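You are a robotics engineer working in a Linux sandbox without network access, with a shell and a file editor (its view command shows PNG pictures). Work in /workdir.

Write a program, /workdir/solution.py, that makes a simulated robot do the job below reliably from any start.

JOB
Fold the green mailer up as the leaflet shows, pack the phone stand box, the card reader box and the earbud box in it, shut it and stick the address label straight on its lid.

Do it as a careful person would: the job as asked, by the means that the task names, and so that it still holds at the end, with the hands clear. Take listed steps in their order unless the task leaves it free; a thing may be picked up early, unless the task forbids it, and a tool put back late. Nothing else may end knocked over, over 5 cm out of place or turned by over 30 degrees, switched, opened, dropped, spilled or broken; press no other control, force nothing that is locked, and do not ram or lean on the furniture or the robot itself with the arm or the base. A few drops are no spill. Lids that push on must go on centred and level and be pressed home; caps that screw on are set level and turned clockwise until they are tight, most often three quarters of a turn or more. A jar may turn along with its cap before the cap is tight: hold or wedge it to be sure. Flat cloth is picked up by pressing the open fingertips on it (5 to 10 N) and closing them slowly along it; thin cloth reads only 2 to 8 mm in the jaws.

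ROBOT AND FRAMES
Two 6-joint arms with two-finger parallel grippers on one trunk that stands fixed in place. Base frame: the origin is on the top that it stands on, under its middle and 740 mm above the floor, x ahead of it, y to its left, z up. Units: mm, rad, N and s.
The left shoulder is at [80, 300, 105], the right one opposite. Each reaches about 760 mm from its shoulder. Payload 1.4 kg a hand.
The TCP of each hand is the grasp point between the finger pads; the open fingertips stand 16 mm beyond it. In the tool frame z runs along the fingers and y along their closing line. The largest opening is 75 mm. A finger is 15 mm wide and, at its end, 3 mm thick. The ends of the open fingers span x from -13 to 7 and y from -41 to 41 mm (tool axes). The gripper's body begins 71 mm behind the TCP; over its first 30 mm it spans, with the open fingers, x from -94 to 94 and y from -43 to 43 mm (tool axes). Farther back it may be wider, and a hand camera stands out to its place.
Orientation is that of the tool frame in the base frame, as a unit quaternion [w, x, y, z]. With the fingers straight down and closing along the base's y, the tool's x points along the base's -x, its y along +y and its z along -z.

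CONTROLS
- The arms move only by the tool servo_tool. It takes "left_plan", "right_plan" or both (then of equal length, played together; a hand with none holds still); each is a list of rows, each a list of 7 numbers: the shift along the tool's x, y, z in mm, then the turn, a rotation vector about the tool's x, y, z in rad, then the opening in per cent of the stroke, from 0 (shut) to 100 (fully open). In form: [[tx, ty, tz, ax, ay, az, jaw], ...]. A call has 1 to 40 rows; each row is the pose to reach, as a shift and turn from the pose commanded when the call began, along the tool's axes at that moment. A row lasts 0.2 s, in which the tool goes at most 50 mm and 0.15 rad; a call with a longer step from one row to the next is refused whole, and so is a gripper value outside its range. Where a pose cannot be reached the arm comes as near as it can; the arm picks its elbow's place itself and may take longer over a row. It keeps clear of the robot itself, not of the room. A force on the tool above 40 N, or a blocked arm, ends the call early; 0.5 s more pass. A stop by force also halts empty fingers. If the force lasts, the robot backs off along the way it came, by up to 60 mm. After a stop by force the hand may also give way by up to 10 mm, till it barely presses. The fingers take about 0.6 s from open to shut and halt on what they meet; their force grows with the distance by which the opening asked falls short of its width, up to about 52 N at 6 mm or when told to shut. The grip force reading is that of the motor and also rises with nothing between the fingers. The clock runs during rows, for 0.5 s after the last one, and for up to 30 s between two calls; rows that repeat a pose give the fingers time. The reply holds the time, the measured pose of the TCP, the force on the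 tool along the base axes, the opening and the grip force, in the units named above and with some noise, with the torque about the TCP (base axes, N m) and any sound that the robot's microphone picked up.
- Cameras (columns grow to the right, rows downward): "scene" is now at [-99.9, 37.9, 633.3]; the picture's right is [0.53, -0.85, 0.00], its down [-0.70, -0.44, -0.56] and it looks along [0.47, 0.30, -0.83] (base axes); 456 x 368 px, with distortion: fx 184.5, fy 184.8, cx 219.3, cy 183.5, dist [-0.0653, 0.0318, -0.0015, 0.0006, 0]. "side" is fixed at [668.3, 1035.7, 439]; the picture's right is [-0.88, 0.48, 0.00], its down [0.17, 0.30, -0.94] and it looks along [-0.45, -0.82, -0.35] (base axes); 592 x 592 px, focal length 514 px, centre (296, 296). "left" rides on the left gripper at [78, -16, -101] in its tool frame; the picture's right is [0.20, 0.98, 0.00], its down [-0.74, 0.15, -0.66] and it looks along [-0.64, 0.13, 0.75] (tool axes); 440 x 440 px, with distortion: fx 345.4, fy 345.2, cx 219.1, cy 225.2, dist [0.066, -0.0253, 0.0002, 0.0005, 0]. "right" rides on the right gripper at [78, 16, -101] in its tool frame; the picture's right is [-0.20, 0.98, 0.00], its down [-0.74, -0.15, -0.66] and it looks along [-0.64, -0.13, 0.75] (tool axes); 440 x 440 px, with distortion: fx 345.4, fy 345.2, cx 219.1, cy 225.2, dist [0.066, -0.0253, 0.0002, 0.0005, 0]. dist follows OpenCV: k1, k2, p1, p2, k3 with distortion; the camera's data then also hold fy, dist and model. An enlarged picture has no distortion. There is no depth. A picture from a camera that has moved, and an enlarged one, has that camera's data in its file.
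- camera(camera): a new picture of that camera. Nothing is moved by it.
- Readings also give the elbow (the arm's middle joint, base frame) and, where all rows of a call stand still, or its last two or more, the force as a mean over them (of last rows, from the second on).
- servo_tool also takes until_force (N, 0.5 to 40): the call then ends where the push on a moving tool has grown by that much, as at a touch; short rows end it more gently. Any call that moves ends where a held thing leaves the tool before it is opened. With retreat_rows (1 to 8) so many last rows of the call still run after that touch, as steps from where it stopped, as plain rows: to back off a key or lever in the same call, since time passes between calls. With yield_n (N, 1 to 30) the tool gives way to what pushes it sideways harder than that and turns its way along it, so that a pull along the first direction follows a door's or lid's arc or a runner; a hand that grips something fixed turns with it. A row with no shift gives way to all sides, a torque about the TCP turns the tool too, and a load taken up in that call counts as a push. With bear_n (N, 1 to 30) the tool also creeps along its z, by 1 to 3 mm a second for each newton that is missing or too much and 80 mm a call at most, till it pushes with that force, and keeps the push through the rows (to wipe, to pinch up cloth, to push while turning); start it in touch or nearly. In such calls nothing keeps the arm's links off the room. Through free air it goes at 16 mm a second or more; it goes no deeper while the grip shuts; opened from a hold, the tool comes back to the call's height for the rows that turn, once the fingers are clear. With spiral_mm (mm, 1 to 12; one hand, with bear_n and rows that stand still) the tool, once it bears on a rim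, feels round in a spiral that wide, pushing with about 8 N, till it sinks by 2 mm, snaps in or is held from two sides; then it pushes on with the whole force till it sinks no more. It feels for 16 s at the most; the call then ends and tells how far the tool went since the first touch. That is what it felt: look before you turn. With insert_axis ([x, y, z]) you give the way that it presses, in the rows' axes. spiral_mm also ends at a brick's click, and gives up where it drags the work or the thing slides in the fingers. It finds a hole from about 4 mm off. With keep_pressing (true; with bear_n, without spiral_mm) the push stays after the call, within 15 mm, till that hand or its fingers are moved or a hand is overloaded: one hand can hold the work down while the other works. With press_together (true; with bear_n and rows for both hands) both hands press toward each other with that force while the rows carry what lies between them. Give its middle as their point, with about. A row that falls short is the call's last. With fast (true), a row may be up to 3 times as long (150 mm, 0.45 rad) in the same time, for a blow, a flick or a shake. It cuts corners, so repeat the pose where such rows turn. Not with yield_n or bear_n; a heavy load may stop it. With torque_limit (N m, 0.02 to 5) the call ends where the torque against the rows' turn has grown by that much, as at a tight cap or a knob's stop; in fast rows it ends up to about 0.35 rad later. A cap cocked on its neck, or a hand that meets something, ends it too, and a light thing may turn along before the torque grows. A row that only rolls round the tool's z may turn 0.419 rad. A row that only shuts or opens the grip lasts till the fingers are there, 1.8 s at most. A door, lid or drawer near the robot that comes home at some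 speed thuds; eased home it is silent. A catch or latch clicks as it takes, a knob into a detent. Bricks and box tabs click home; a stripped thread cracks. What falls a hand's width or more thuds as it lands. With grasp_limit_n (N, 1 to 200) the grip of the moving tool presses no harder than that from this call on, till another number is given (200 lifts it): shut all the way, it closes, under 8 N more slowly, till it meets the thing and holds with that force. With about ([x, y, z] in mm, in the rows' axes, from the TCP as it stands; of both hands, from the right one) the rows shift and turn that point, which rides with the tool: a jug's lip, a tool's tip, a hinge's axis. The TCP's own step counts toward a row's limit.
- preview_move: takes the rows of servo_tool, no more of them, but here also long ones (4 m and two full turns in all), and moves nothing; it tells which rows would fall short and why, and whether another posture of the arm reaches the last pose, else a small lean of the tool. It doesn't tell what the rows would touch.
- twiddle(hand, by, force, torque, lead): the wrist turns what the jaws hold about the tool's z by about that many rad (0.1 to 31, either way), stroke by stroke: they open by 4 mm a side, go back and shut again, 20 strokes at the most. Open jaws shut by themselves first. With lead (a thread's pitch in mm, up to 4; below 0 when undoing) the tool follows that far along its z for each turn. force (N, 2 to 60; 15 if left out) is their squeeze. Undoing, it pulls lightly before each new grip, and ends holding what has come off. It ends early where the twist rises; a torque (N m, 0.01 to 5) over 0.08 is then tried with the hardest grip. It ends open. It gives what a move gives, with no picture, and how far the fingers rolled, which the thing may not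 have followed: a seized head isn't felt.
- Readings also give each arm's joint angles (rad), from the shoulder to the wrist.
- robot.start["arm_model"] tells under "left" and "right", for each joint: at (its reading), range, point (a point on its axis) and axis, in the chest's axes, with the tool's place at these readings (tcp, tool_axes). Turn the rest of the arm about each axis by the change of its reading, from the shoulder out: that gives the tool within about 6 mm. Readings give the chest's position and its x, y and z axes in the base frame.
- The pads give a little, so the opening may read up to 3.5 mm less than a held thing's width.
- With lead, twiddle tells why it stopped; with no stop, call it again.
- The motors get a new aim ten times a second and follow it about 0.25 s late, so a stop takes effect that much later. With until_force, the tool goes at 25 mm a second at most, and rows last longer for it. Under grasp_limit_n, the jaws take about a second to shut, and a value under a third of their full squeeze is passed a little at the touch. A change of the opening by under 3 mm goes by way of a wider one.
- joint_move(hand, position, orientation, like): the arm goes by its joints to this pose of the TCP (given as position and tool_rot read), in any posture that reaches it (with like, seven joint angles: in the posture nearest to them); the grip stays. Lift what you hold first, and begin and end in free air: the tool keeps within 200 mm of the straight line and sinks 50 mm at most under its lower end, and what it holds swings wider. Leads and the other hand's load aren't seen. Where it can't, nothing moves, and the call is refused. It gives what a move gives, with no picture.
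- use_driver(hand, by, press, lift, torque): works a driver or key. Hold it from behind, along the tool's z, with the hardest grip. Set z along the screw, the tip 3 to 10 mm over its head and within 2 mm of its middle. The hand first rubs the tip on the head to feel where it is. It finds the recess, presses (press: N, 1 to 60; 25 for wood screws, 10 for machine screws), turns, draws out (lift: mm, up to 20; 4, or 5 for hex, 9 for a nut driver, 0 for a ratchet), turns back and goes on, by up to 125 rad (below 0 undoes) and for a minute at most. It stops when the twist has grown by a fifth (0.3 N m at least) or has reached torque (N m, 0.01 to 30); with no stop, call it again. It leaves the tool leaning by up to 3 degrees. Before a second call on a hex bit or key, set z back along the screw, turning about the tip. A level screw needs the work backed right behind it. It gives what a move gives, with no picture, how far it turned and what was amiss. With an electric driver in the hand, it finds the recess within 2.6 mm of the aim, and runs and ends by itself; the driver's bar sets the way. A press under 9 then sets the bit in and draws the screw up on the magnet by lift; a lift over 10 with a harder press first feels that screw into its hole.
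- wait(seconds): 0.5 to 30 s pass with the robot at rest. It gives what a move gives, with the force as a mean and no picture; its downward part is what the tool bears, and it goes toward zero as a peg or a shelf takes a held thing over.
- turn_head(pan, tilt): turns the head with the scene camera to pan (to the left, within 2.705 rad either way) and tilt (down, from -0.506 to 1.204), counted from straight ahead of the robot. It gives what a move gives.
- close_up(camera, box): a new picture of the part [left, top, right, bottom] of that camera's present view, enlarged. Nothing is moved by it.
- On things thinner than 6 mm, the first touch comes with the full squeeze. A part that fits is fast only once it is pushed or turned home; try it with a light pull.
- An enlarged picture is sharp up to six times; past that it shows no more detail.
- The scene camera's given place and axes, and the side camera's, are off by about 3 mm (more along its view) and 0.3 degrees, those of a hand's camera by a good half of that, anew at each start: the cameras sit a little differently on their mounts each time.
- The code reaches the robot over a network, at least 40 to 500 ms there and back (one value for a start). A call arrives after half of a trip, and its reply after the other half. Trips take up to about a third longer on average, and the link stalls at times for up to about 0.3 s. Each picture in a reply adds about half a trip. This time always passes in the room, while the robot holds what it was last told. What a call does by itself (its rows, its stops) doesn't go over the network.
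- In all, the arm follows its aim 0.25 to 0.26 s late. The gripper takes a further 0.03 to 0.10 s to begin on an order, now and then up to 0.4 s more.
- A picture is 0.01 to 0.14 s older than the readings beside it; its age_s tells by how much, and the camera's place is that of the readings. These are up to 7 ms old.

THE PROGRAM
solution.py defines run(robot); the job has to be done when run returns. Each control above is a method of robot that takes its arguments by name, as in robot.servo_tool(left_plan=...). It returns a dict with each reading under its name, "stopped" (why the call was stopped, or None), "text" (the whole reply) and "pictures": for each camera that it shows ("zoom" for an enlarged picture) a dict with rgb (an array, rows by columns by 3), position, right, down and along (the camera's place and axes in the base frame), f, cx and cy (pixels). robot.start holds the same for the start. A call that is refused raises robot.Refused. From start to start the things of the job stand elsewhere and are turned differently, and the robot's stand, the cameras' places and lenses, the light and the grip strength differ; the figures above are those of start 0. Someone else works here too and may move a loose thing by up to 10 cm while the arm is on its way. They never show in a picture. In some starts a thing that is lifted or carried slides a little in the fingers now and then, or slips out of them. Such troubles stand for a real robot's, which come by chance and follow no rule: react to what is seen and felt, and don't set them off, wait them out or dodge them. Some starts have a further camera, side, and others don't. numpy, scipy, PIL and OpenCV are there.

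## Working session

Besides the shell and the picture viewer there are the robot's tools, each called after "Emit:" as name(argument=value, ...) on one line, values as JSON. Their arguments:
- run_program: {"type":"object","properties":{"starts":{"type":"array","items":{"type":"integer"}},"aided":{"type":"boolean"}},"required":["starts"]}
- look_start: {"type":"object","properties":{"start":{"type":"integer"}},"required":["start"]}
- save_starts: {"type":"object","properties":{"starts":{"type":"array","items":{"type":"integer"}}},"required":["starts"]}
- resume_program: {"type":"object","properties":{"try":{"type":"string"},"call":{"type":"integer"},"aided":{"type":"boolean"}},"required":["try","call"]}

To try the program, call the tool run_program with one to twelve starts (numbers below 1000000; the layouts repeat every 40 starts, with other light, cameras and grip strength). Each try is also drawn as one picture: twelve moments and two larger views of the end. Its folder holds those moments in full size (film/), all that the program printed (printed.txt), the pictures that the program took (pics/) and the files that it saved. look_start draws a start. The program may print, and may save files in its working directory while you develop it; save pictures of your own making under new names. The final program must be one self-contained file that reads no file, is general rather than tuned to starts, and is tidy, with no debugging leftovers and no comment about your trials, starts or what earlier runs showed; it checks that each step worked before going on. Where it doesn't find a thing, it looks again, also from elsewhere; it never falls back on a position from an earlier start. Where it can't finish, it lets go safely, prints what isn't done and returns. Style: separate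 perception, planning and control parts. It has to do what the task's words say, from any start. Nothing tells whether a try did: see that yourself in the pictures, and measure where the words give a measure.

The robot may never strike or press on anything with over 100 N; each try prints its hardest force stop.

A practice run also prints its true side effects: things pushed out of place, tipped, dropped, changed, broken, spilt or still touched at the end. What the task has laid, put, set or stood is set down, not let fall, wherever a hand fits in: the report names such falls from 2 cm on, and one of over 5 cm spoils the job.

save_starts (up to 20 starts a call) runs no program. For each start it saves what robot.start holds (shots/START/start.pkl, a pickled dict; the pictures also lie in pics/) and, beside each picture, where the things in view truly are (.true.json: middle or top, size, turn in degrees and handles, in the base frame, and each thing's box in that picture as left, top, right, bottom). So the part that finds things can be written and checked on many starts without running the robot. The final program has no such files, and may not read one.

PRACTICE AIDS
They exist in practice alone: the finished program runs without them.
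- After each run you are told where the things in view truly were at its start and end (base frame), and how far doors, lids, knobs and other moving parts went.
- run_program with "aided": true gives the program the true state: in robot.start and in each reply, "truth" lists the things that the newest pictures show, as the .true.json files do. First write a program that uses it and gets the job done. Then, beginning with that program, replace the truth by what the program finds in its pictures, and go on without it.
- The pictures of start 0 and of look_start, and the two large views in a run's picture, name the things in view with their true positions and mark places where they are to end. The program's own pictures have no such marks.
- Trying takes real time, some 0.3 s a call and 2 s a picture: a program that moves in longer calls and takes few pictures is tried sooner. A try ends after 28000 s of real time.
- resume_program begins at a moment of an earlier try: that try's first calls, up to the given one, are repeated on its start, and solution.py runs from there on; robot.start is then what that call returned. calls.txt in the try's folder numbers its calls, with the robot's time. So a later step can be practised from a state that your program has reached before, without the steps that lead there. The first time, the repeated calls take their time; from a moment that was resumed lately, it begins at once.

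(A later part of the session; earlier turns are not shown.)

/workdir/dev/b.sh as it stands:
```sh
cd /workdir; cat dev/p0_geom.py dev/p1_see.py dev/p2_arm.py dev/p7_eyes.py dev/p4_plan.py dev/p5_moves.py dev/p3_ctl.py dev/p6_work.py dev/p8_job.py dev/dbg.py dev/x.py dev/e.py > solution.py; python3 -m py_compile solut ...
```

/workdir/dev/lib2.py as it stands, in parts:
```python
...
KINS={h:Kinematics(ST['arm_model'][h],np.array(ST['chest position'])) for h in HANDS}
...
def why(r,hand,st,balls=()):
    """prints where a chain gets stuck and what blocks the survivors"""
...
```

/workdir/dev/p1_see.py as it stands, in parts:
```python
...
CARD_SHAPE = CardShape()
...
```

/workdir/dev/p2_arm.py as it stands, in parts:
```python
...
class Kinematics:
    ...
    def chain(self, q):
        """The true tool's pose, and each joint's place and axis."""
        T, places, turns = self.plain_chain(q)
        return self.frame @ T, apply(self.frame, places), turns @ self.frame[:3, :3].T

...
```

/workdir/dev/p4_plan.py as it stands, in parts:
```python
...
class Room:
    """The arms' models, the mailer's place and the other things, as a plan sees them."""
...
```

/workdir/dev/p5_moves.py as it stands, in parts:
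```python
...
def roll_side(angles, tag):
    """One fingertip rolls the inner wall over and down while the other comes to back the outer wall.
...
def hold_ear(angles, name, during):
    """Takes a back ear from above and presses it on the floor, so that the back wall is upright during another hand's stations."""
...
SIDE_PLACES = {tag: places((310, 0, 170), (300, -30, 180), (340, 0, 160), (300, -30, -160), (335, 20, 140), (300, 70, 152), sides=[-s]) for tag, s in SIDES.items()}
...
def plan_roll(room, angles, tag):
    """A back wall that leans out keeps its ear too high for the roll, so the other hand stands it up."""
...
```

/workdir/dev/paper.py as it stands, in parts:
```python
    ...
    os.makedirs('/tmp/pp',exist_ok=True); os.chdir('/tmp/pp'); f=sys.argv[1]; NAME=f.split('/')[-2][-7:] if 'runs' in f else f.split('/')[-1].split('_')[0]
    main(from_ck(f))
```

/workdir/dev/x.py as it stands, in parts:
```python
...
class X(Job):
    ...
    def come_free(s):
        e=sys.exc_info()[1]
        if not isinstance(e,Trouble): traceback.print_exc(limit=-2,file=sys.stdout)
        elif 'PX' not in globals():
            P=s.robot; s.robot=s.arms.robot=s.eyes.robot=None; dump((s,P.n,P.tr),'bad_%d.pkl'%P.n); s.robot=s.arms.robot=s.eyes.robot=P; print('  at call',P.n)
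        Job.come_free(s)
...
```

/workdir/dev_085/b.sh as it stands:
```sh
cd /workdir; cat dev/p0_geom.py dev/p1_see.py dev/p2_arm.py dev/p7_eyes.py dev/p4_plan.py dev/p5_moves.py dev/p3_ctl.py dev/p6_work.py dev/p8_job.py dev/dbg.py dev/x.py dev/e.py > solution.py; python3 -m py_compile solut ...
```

```bash
cd /workdir/dev; sed -i "s/        elif 'PX' not in globals():\$/        elif type(s) is X:/" x.py; sed -i "s/^    main(from_ck(f))/    try: main(from_ck(f))\n    except Trouble as e: print('FAIL',e)/" paper.py; sh b.sh; sed -n '/^def why/,/^def /p' lib2.py | head -24; cat > t80.py <<'E'
from lib2 import *
A0={n:0 for n in CARD_SHAPE.creases}; A0.update({'front':86,'back':75,'front ear+':87,'back ear+':87,'front ear-':87,'back ear-':87,'outer-':52,'top-':3,'inner-':23,'inner+':23})
for up in ({},{'outer+':52},{'outer+':52,'back':45},{'back':45}):
    A={**A0,**up}; r=''
    for P in SIDE_PLACES['-']:
        room=Room(KINS,P,{}); p=plan_roll(room,A,'-'); r+=' %s%4.1f'%(p.hand[0],p.cost) if p else ' -    '
    print(up,r)
A={**A0,'outer+':52}; room=Room(KINS,SIDE_PLACES['-'][0],{}); st=roll_side({**A,'back':90},'-'); print(room.chain('left',st)); why(room,'right',hold_ear(A,'back ear+',st))
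E
python3 t80.py
```

```text
def why(r,hand,st,balls=()):
    """prints where a chain gets stuck and what blocks the survivors"""
    c=r.chain(hand,st,balls)
    if np.isfinite(c): print('  ok',hand,'%.1f'%c,bdr(st[len(st)//2].pose)); return
    k=r.stuck; s=st[k]; which=r.trail[-1][0] if k and s.keep else np.flatnonzero(np.isfinite(s.bias)); kin=r.kins[hand]
    T=r.place_at(s)@s.poses[which]; q=kin.solve(T)[0]; ok=(kin.slack(T)>.04)&(np.abs(q[:,4]-np.pi/2)<1.35); o=[]
    if ok.any():
        C=arm_balls(kin,q[ok],s.opening); W={n:clearance(C,{n:v},('table',*s.touch),s.grip) for n,v in r.solids(s.angles,s.place).items()}
        W['table']=clearance(C,{},s.touch); W['robot']=robot_clearance(kin,C,balls); M=np.array(list(W.values())); best=np.argsort(-M.min(0))[:2]
        o=[(bdr(s.poses[which[ok]][i]),list(W)[M[:,i].argmin()],round(float(M[:,i].min()),1)) for i in best]
    print('  stuck',hand,k,'/',len(st),s.tag,'n',len(which),'reach',int(ok.sum()),o)
{}  l 1.4 l 1.4 l 1.3 l 1.4 l 1.4 l 1.4
{'outer+': 52}  l 1.5 l 1.5 l 1.4 l 1.5 l 1.5 l 1.5
{'outer+': 52, 'back': 45}  l 1.4 l 1.4 l 1.4 -     l 1.4 l 1.4
{'back': 45}  l 1.4 l 1.4 l 1.3 -     l 1.4 l 1.4
0.5714999460991835
  ok right 1.7 (-177,39,180)
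```

```bash
cd /workdir; ls; ls dev | head -150; cat dev/pp.sh; cat dev/b.sh; ls /tmp/pp* 2>/dev/null
```

```text
__pycache__
blank.png
dev
dev_085
m.png
m1.png
pics
runs
shots
solution.py
start0
b.sh
box.txt
cal23.json
dbg.py
e.py
e1.py
e_exp.py
e_full.py
e_main.py
ed.py
ed1.py
fits.pkl
l.sh
lay.py
lib.py
lib0.py
lib2.py
m.sh
mont.py
p0_geom.py
p1_see.py
p1_v1.py
p1_v2.py
p2_arm.py
p2_old.py
p3_ctl.py
p4_plan.py
p5_moves.py
p5_old.py
p5_v2.py
p5_v3.py
p6_v2.py
p6_work.py
p7_eyes.py
p7_v1.py
p8_job.py
paper.py
pp.sh
selfhit.pkl
t1.py
t10.py
t11.py
t12.py
t13.py
t14.py
t15.py
t2.py
t20.py
t21.py
t22.py
t23.py
t24.py
t25.py
t3.py
t30.py
t31.py
t32.py
t33.py
t4.py
t40.py
t41.py
t42.py
t43.py
t44.py
t45.py
t46.py
t47.py
t48.py
t49.py
t5.py
t50.py
t51.py
t52.py
t53.py
t54.py
t55.py
t56.py
t57.py
t6.py
t60.py
t61.py
t62.py
t63.py
t64.py
t7.py
t70.py
t71.py
t72.py
t73.py
t74.py
t75.py
t76.py
t77.py
t78.py
t79.py
t8.py
t80.py
t81.py
t82.py
t83.py
t9.py
tw.py
twin.py
tws.sh
x.py
#!/bin/sh
# paper runs from real surveys: pp.sh starts...
cd /workdir/dev; for s in "$@"; do echo $s; done | OMP_NUM_THREADS=1 xargs -P2 -I{} sh -c 'timeout ${TO:-280} python3 paper.py $(ls /workdir/runs/*_start{}/ck_survey* | tail -1) > /tmp/pp{}.txt 2>&1'
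for s in "$@"; do echo "== $s"; python3 - <<P
import re
o=''
for l in open('/tmp/pp$s.txt'):
    m=re.match(r'DONE (.*?) \[ *(-?\d+)\. +(-?\d+)\.\] (\S+) cpu (\d+) sim (\d+)',l)
    if m: o+='%s%s%s '%(m[1].replace('turn_ear_','').replace('ront ear','e').replace('ack ear','e').replace('_side_','').replace('turn_wing_','').replace('lift_','l').replace('stand_','s')[:9],'(%s,%s,%s)'%m.group(2,3,4) if o[-1:] in '>f' else '','[%ss]'%m[5] if int(m[5])>9 else '')
    elif 'slid' in l: o+='>'
    elif 'fetch' in l: o+='f'
    else: o+='\n  '+l.strip()[:140]+'\n'
print(o)
P
done
cd /workdir; cat dev/p0_geom.py dev/p1_see.py dev/p2_arm.py dev/p7_eyes.py dev/p4_plan.py dev/p5_moves.py dev/p3_ctl.py dev/p6_work.py dev/p8_job.py dev/dbg.py dev/x.py dev/e.py > solution.py; python3 -m py_compile solution.py
/tmp/pp27.txt
/tmp/pp4.txt

/tmp/pp:
_start4_lift_back.pkl
_start4_lift_front.pkl
_start4_lift_inner+.pkl
_start4_lift_inner-.pkl
_start4_raise_side_+.pkl
_start4_raise_side_-.pkl
_start4_settle_in.pkl
_start4_stand_back.pkl
_start4_stand_front.pkl
_start4_turn_ear_back_ear+.pkl
_start4_turn_ear_back_ear-.pkl
_start4_turn_ear_front_ear+.pkl
_start4_turn_ear_front_ear-.pkl
start25_back_ear+.pkl
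start25_back_ear-.pkl
start25_card_reader_box.pkl
start25_curl+.pkl
start25_curl-.pkl
start25_earbud_box.pkl
start25_front_ear+.pkl
start25_front_ear-.pkl
start25_label.pkl
start25_phone_stand_box.pkl
start25_present.pkl
start25_roll+.pkl
start25_roll-.pkl
start25_tb.pkl
start25_ti.pkl
start25_wing+.pkl
start25_wing-.pkl
start27_lift_back.pkl
start27_lift_front.pkl
start27_lift_inner+.pkl
start27_lift_inner-.pkl
start27_raise_side_+.pkl
start27_raise_side_-.pkl
start27_settle_in.pkl
start27_stand_back.pkl
start27_stand_front.pkl
start27_turn_ear_back_ear+.pkl
start27_turn_ear_back_ear-.pkl
start27_turn_ear_front_ear+.pkl
start27_turn_ear_front_ear-.pkl
```

```bash
cd /workdir/dev; cat p8_job.py; cat paper.py; cat e.py
```

```text
# ----------------------------------------------------------------------------
# The job, step by step
# ----------------------------------------------------------------------------

SCAN = ((-350, 300), (200, 500), (450, 0), (200, -500), (-350, -300))  # points that the head turns to, to see all round
EAR_IN, SIDE_UP = 62, 28  # how many degrees an ear and an outer wall must keep for the roll


class Job(Hands):

    def __init__(self, robot):
        arms = Arms(robot)
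        super().__init__(arms, Eyes(arms))
        self.loose = ["label", *ITEMS]

    def attempt(self, step, *args, tries=6):
        """Runs a step; after trouble it frees the hands, looks again and starts the step anew."""
        self.room.caution = 0
        for self.failures in range(tries):
            try:
                if self.failures and "mailer" in self.eyes.belief:
                    self.look_round()
                return step(*args)
            except (Trouble, self.arms.robot.Refused, ValueError, IndexError) as trouble:
                print(f"{step.__name__}: {trouble}")
                self.come_free()
                self.room.caution = min(self.room.caution + 7, 10) if "would meet" in str(trouble) else self.room.caution / 2
        raise Trouble(f"{step.__name__} failed")

    def look(self, hand=None, worked=()):
        """Looks at the mailer from a hand and from the head, and from elsewhere till the creases worked on have been seen."""
        eyes = self.eyes
        if hand:
            eyes.track(eyes.hand_view(hand), worked)
        eyes.track(eyes.head_view(apply(eyes.place, (-50, 0, 40)), 230), [name for name in worked if eyes.doubt(name) > 3.5])
        self.refresh()
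        for name in list(worked) * 2:
            poses, part = panel_poses(self.room.place, self.angles), list(PANELS).index(name)
            aim = apply(poses[name], (*PANELS[name].outline.mean(0), 0))
            if eyes.doubt(name) > 3.5 and self.go_to_see(hand, aim, lambda eye: np.sum(CARD_SHAPE.edges(poses, eye)[0] == part)):
                eyes.track(eyes.hand_view(hand), [name])
                self.refresh()

    def go_to_see(self, hand, aim, shown_from):
        """Points a hand's camera at an aim, from a place nearby that shows at least ten of the points wanted."""
        arm = self.arms[hand]
        q = lookouts(self.room, self.angles, hand, arm.mount, [aim], (200, 330), self.rng, [self.balls(other(hand))])
        way = np.linalg.norm(q - arm.true_q, axis=1)
        q, way = q[np.argsort(way)[:15]], np.sort(way)[:15]
        shown = np.array([shown_from((T @ arm.mount)[:3, 3]) for T in arm.kin.forward(q)])
        orders = [[(hand, q[i], arm.jaw)] for i in np.argsort(12 * way - np.minimum(shown, 25))[:3] if shown[i] >= 10]
        return self.try_travel(*orders)

    def bent(self, name):
        """How far a panel is folded; an inner wall is so by two creases."""
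        return self.angles[name] + self.angles.get(name.replace("inner", "top"), 0) * ("inner" in name)

    def confirm(self, hand, least):
        """Looks whether some creases have kept at least so many degrees."""
        self.look(hand, list(least))
        for name, angle in least.items():
            if self.bent(name) < angle:
                raise Trouble(f"the {name} panel did not stay folded")

    def unblock(self, point, radius):
        """Takes the arms out of the head's sight of a ball."""
        for hand in HANDS:
            self.try_travel(self.legs_aside(hand, [np.c_[np.linspace(point, View(self.eyes.head).pose[:3, 3], 12), np.linspace(radius, 10, 12)]]))

    def look_round(self):
        """Finds the mailer and the loose things anew."""
        point = apply(self.room.place, (-30, 0, 40))
        self.expect(slip=8)
        if not self.eyes.track(self.eyes.head_view(point, 300)) or self.failures:
            self.refresh()
            self.unblock(point, 190)
            view = self.eyes.head_view(point, 320)
            if not self.eyes.track(view, [name for name in self.angles if self.eyes.doubt(name) > 9]):
                self.eyes.seek_mailer(view)
        view = self.eyes.whole_view()
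        self.eyes.ground.add(view)
        for name in self.loose:
            self.eyes.find_box(view, name)
        self.refresh()

    def scan(self, names):
        """Turns the head all round to map the table and to find some things. Gives those that it did not see."""
        for point in SCAN:
            view = self.eyes.turn_head(point)
            self.eyes.ground.add(view)
            names = [name for name in names if not self.eyes.find_box(view, name)]
        self.room.table, self.room.fixtures = self.eyes.ground.outline(), self.eyes.ground.fixtures()
        if "label" not in self.eyes.belief:
            self.room.fixtures["unseen feeder"] = Box(flat_pose(450, 0, 0), (600, 2000, FEEDER[2]))
        self.refresh()
        return names

    def search(self, names):
        """Scans till some things are found, moving the arms in between, since they hide much of the table."""
        elbows = {hand: [] for hand in HANDS}
        for _ in range(4):
            names = self.scan(names)
            if not names:
                return
            for hand in HANDS:
                elbows[hand].append(self.balls(hand)[-5:-4] + [0, 0, 0, 30])
                self.make_way(hand, elbows[hand])
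        raise Trouble(f"the {names[0]} was not found")

    def locate(self, name, hand=None):
        """Finds a thing that should be near where it was: from a hand, else from the head with the arms out of its sight."""
        eyes, point = self.eyes, np.r_[self.eyes.belief[name][:2], SHAPES[name].foot]
        if not (hand and eyes.find_box(eyes.hand_view(hand), name) or eyes.find_box(eyes.turn_head(point), name)):
            self.refresh()
            self.unblock(point, 70)
            if not eyes.find_box(eyes.whole_view(), name):
                self.search([name])
        self.refresh()

    def survey(self):
        """Finds the things, and learns how each arm errs by looking at the blank from several postures."""
        eyes = self.eyes
        if not (eyes.find_blank(eyes.scene_view(eyes.head)) or any(eyes.find_blank(eyes.turn_head(point)) for point in SCAN)):
            raise Trouble("the mailer was not found")
        view = eyes.scene_view(eyes.head)
        missing = self.scan([name for name in self.loose if not eyes.find_box(view, name)])
        aims = apply(self.room.place, [(x, y, 0) for x in (-90, 0, 80) for y in (-130, 0, 130)])
        for hand in sorted(HANDS, key=lambda h: np.linalg.norm(self.arms[h].tip - aims[4])):
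            arm, used = self.arms[hand], []
            self.make_way(other(hand), [np.array([[*aims[4][:2], z, 200] for z in (100, 300)])])
            for _ in range(8):
                q = lookouts(self.room, {}, hand, arm.mount, aims, (260, 380), self.rng, [self.balls(other(hand))])
                if len(q):
                    fresh = np.min([np.minimum(np.linalg.norm(q - each, axis=1), 1.3) for each in used], 0) if used else 0
                    self.travel(*[[(hand, each, FULL)] for each in q[np.argsort(0.3 * np.linalg.norm(q - arm.true_q, axis=1) - fresh)[:3]]])
                    if eyes.fit(eyes.hand_view(hand), "mailer", rough=len(used) < 3):
                        used.append(arm.true_q)
                    self.refresh()
                if len(used) == 5:
                    break
        self.search(missing)

    def fetch(self, name, places):
        """Takes a box to a handy spot clear of the blank at some places; where it cannot be gripped, draws it along a little."""
        self.eyes.ground.add(self.eyes.whole_view())
        plan = plan_transfer(self.room, self.angles, name, parking(self.room, self.eyes.ground, name, places))
        if plan:
            T = self.transfer(plan, name)
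            self.eyes.belief.put(name, [*T[:2, 3], yaw_of(T)], [4, 4, 0.08])
        else:
            plan = plan_drag(self.room, self.angles, name)
            if plan:
                self.drag(plan, name)
        if plan:
            self.locate(name, plan.hand)
        return bool(plan)

    def clear(self, places, in_way):
        """Moves the boxes that are in the way clear of the blank at some places."""
        for _ in range(3 * len(ITEMS)):
            near = [name for name in ITEMS if name in self.room.things and in_way(name)]
            near.sort(key=lambda name: not can_grip(self.room, self.angles, name))
            if not any(self.fetch(name, places) for name in near):
                break

    def clear_blank(self, places):
        self.clear(places, lambda name: distance_to_blank(self.room.things[name].corners[:, :2], places).min() < 45)

    def planned(self, plan):
        if plan is None:
            raise Trouble("no way to do it was found")
        return plan

    def move_mailer(self, goal, tolerance=10):
        """Slides the mailer to a place, after moving the boxes that lie in its way. Tells whether there is a way."""
        def in_way(name):
            room = self.room.without(*(each for each in ITEMS if each != name))
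            return any(room.card_clearance(place, self.angles) < min(self.room.without(*ITEMS).card_clearance(place, self.angles), 6) for place in path)

        for count in range(10):
            if apart(self.room.place, goal) < tolerance + count:
                return True
            path = mailer_path(self.room.without(*ITEMS), self.angles, goal)
            if path:
                self.clear([self.room.place, *path[::-2]], in_way)
            plan = path and plan_slide(self.room, self.angles, path)
            if not plan:
                return False
            self.slide(plan)
            self.look(plan.hand)
        raise Trouble("the mailer did not follow")

    def arrange(self, liked, planner, *args, effort=250):
        """A plan for a move, or None. Where it cannot be done well as the mailer lies, that is first moved, to a liked place if possible."""
        def plan_in(room):
            return planner(room, self.angles, *args)

        plan = plan_in(self.room)
        if not plan or plan.cost > GOOD_PLAN or self.failures in (2, 4):
            found = berths(self.room.at(self.room.place), self.angles, liked, plan_in, self.rng, 30 if plan else effort)
            for place in itertools.islice((place for place in found if apart(self.room.place, place) > 12), 6):
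                arrived = self.move_mailer(place)
                plan = plan_in(self.room)
                if plan and arrived:
                    break
        return plan

    def arranged(self, liked, planner, *args):
        return self.planned(self.arrange(liked, planner, *args))

    def lift(self, name, wanted):
        """Pinches a flap up till it rests at an angle."""
        if self.bent(name) < wanted - 6 or self.eyes.doubt(name) > 5:
            if name != "front":
                plan = self.arrange(FLAT_PLACES, plan_pinch, name)
            elif not (plan := plan_pinch(self.room, self.angles, name)):
                self.clear_blank([self.room.place, *WORK_PLACES])
                plan = plan_pinch(self.room, self.angles, name)
            self.pinch(self.planned(plan), name, wanted)
            self.confirm(plan.hand, {name: wanted - 6})

    def settle_in(self):
        """Clears the place where the work is done best and takes the blank there, if the table has room for that."""
        bare = self.room.without(*ITEMS)
        goals = (place for place in FLAT_PLACES if bare.card_clearance(place, self.angles) > 5)
        path = next(filter(None, (mailer_path(bare, self.angles, goal) for goal in itertools.islice(goals, 3))), None)
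        if path:
            self.clear_blank(path[::-2] + WORK_PLACES)
            self.move_mailer(path[-1], 15)

    def stand_front(self):
        plan = self.arranged(FLAT_PLACES, plan_bend_front)
        self.bend_front(plan, 15)
        self.confirm(plan.hand, {"front": 76})

    def lift_back(self):
        if self.angles["back"] < 35 or self.eyes.doubt("back") > 5:
            plan = self.arranged(FLAT_PLACES, plan_crease_back)
            self.crease_back(plan, 14)
            self.confirm(plan.hand, {"back": 25})

    def stand_back(self):
        """Folds the back wall as far over as the room allows. What it lacks, a hand makes up when the first side is locked."""
        plan = self.arrange(BACK_PLACES, plan_fold_back, OVERFOLD, effort=40) or self.arrange(BACK_PLACES, plan_fold_back, 122, effort=60)
        if plan:
            rest = rest_after(plan.stations[-1].angles["back"]) + 6
            self.fold(self.planned(plan), 15, "back", rest)
            self.confirm(plan.hand, {"back": rest - 16 - 6 * self.failures})

    def turn_ear(self, name):
        plan = self.arranged(EAR_PLACES, plan_ear, name)
        self.fold(plan, 10, name, 80)
        self.confirm(plan.hand, {name: EAR_IN})

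    def raise_side(self, tag):
        if self.bent("outer" + tag) + self.bent("inner" + tag) < 14:
            self.lift("inner" + tag, 20)
        plan = self.arranged(EAR_PLACES, plan_curl, tag)
        self.fold(plan, 3, "outer" + tag, 50)
        self.confirm(plan.hand, {"outer" + tag: SIDE_UP})

    def lock_side(self, tag):
        """Rolls an inner wall over till its tabs click, after making up for what has sprung back."""
        for name in ("front ear" + tag, "back ear" + tag):
            if self.angles[name] < EAR_IN and self.angles["outer" + tag] < 60:
                self.turn_ear(name)
        if self.angles["outer" + tag] < SIDE_UP:
            self.raise_side(tag)
        plan = self.arranged(SIDE_PLACES[tag], plan_roll, tag)
        locked = self.roll(plan, tag)
        self.look(plan.hand, [] if locked else ["outer" + tag, "inner" + tag])
        if not locked and self.bent("inner" + tag) < 174:
            raise Trouble("the tabs did not click")

    def turn_wing(self, name):
        plan = self.arranged(WING_PLACES[name[-1]], plan_wing, name)
        self.fold(plan, 18, name, 95)
        self.confirm(plan.hand, {name: 86 - self.failures})

    def shows(self, name, T, hand):
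        """Whether a thing is seen in a pose of the mailer's frame: from a hand, from the head or from above."""
        def seen(view):
            return self.eyes.sees_top(view, name, self.room.place @ T)

        def shown_from(eye):
            return 3 * np.sum(~CARD_SHAPE.hides(panel_poses(self.room.place, self.angles), eye, corners, np.zeros(4, int)))

        corners = apply(self.room.place @ T, [(*xy, SHAPES[name].size[2] + 2) for xy in rectangle(*SHAPES[name].size[:2])])
        return (seen(self.eyes.hand_view(hand)) or seen(self.eyes.head_view(corners.mean(0), 120))
                or self.go_to_see(hand, corners.mean(0), shown_from) and seen(self.eyes.hand_view(hand)))

    def pack(self, name):
        """Puts a box in the middle of the mailer, on what lies there."""
        on_pile, hand = PILE @ shift(self.room.filled * EZ), min(HANDS, key=lambda h: np.linalg.norm(self.arms[h].tip - self.room.place[:3, 3]))
        if not (self.failures and self.shows(name, on_pile, hand)):
            if self.failures:
                self.locate(name)
            for _ in range(5):
                plan = can_grip(self.room, self.angles, name) and self.arrange(PACK_PLACES, plan_pack, name, effort=40)
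                if plan or not self.fetch(name, [self.room.place]):
                    break
            self.transfer(self.planned(plan or None), name)
            if not self.shows(name, on_pile, plan.hand):
                raise Trouble(f"the {name} is not seen in the mailer")
        self.loose.remove(name)
        self.eyes.belief.forget(name)
        self.room.filled += ITEMS[name].size[2]
        self.refresh()

    def crease_tuck(self):
        plan = self.arranged(LID_PLACES, plan_bend_tuck)
        self.bend_tuck(plan, 12)
        self.confirm(plan.hand, {"tuck": 35})

    def shut_lid(self):
        self.locate("label")
        plan = self.arranged(LID_PLACES + EAR_PLACES, plan_finish)
        self.tuck_in(plan, 12)
        self.confirm(plan.hand, {"lid": 78})

    def stick_label(self):
        """Takes the label from the feeder to the lid and presses it on, which also presses the lid home."""
        on_lid = flat_pose(*LABEL_SPOT, np.pi / 2, face("lid", SHUT, (-190, 0))[0][2])
        if not (self.failures and self.shows("label", on_lid, HANDS[0])):
            self.locate("label")
            plan = self.planned(plan_label(self.room, self.angles))
            if not self.take_label(plan):
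                raise Trouble("the label did not come off")
            self.look()
            self.lay_label(plan)
            if not self.shows("label", on_lid, other(plan.hand)):
                raise Trouble("the label is not seen on the lid")
        plan = self.planned(plan_dab(self.room, self.angles))
        self.dab(plan)
        self.confirm(plan.hand, {"lid": 84})

    def stand_clear(self):
        self.unblock(apply(self.room.place, 40 * EZ), 190)

    def stages(self):
        """What has to be done, each with its steps."""
        ears = [(self.turn_ear, f"{wall} ear{tag}") for tag in "-+" for wall in ("front", "back")]
        sides = [(step, tag) for step in (self.raise_side, self.lock_side) for tag in "-+"]
        return {
            "finding the things": [(self.survey,)],
            "folding the mailer up": [(self.lift, "front", 45), (self.settle_in,), (self.lift, "inner-", 20), (self.lift, "inner+", 20),
                                      (self.stand_front,), (self.lift_back,), (self.stand_back,), *ears, *sides,
                                      (self.turn_wing, "wing+"), (self.turn_wing, "wing-")],
            "packing the boxes": [(self.pack, name) for name in ITEMS],
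            "shutting the lid": [(self.crease_tuck,), (self.shut_lid,)],
            "sticking the label on": [(self.stick_label,)],
            "taking the hands clear": [(self.stand_clear,)]}


def run(robot):
    job = Job(robot)
    stages = job.stages()
    try:
        for stage, steps in list(stages.items()):
            for step in steps:
                job.attempt(*step)
            del stages[stage]
    except Trouble:
        print("Not done:", ", ".join(stages))
    else:
        print("The mailer is folded, packed, shut and labelled.")
"""paper run: planning only. usage: paper.py start|ckfile [firsttag]"""
from lib2 import *
from t72 import label_of
exec(open('/workdir/dev/e.py').read())
W={'w':2.0}
def send(s,rows,**o):
    for h,e in rows.items():
        a=s.arm[h]; a.q_aim,a.give,a.jaw=e[-1]; a.q=a.q_aim.copy(); a.opening=a.jaw if a.jaw>0.5 else W['w']*W.get(h,0)
    W['t']=W.get('t',0)+0.2*len(e)+1
Arm.regain=lambda s:False; Arms.send=send; Arms.wait=lambda s,t:W.__setitem__('t',W.get('t',0)+t); Arms.settle=lambda *a,**k:None
class PE(Eyes):
    def track(s,*a,**k): return True
    fit=find_box=sees_top=track
    Ground.add=lambda *a:None
    hand_view=head_view=whole_view=turn_head=lambda s,*a:None
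    doubt=lambda s,n:0
def wrapw(name,w):
    f=getattr(Hands,name)
    def g(s,plan,*a):
        W['w']=w(s,*a); W[plan.hand]=1; W[other(plan.hand)]=0
        return f(s,plan,*a)
    setattr(Hands,name,g)
_th=Hands.take_hold
def th(s,h,*a): W['w']=2.0; W[h]=1; W[other(h)]=0; return _th(s,h,*a)
Hands.take_hold=th
wrapw('transfer',lambda s,n:ITEMS[n].size[1]); wrapw('pinch',lambda s,*a:50); wrapw('take_label',lambda s:0); wrapw('roll',lambda s,t:9); wrapw('fold',lambda s,*a:0); wrapw('drag',lambda s,*a:0)
class PX(X):
    def press(s,h,T,f,spot=None): s.step(h,[Goal(T)]); return T
    def trace(s,*a): pass
    def seat_tabs(s,*a): s.let_go(); return True
    def look(s,*a,**k): s.refresh()
    def look_round(s): s.refresh()
    def locate(s,*a): s.refresh()
    def confirm(s,h,least):
        s.expect({n:max(a+6,s.angles[n]) for n,a in least.items()})
        if 'back ear+' in least: s.expect({'back':s.angles['back']-10*(s.angles['back']>60)})
        if least.get('back')==25: s.expect({'back':44})
        for n in least:
            if 'ear' in n: s.expect({n:87})
    def snap(s,*a,**k): pass
    tell=obs=snap
    def shows(s,*a): return not s.failures
    def slide(s,plan): X.slide(s,plan); P=s.room.place; print('    slid',plan.hand,np.round(P[:2,3]),'%.0f'%np.degrees(yaw_of(P)))
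    def fetch(s,n,p):
        a=s.eyes.belief[n]; r=X.fetch(s,n,p); print('    fetch',n[:5],np.round(a[:2]),r,np.round(s.eyes.belief[n][:2])); return r
    def do(s,tag,f,*a,tries=4,go_on=False):
        if tag in s.done or tag=='survey': return
        s.arms.robot=type('R',(),{'Refused':KeyError})
        t=time.time(); s.attempt(f,*a,tries=min(tries,2)); s.done.append(tag); P=s.room.place
        print('DONE',tag,np.round(P[:2,3]),'%.0f'%np.degrees(yaw_of(P)),'cpu %.0f sim %.0f'%(time.time()-t,W.get('t',0)),flush=True)
        s.robot=s.arms.robot=s.eyes.robot=None; dump((s,0,{}),'/tmp/pp/%s_%s.pkl'%(NAME,tag.replace(' ','_')))
        if tag==os.environ.get('LAST'): sys.exit()
    @staticmethod
    def get(robot,v=0): return robot
def from_ck(f):
    c=undump(f)[0]; adapt(c); fix(c); c.__class__=PX; c.eyes.__class__=PE; c.verbose=int(os.environ.get('V',0)); c.refresh(); return c
if __name__=='__main__':
    os.makedirs('/tmp/pp',exist_ok=True); os.chdir('/tmp/pp'); f=sys.argv[1]; NAME=f.split('/')[-2][-7:] if 'runs' in f else f.split('/')[-1].split('_')[0]
    try: main(from_ck(f))
    except Trouble as e: print('FAIL',e)
def main(robot):
    c=(PX if 'PX' in globals() else X).get(robot,1)
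    for steps in c.stages().values():
        for f,*a in steps: c.do(f.__name__+''.join('_'+x.replace(' box','') for x in a if isinstance(x,str)),f,*a,tries=5)
```

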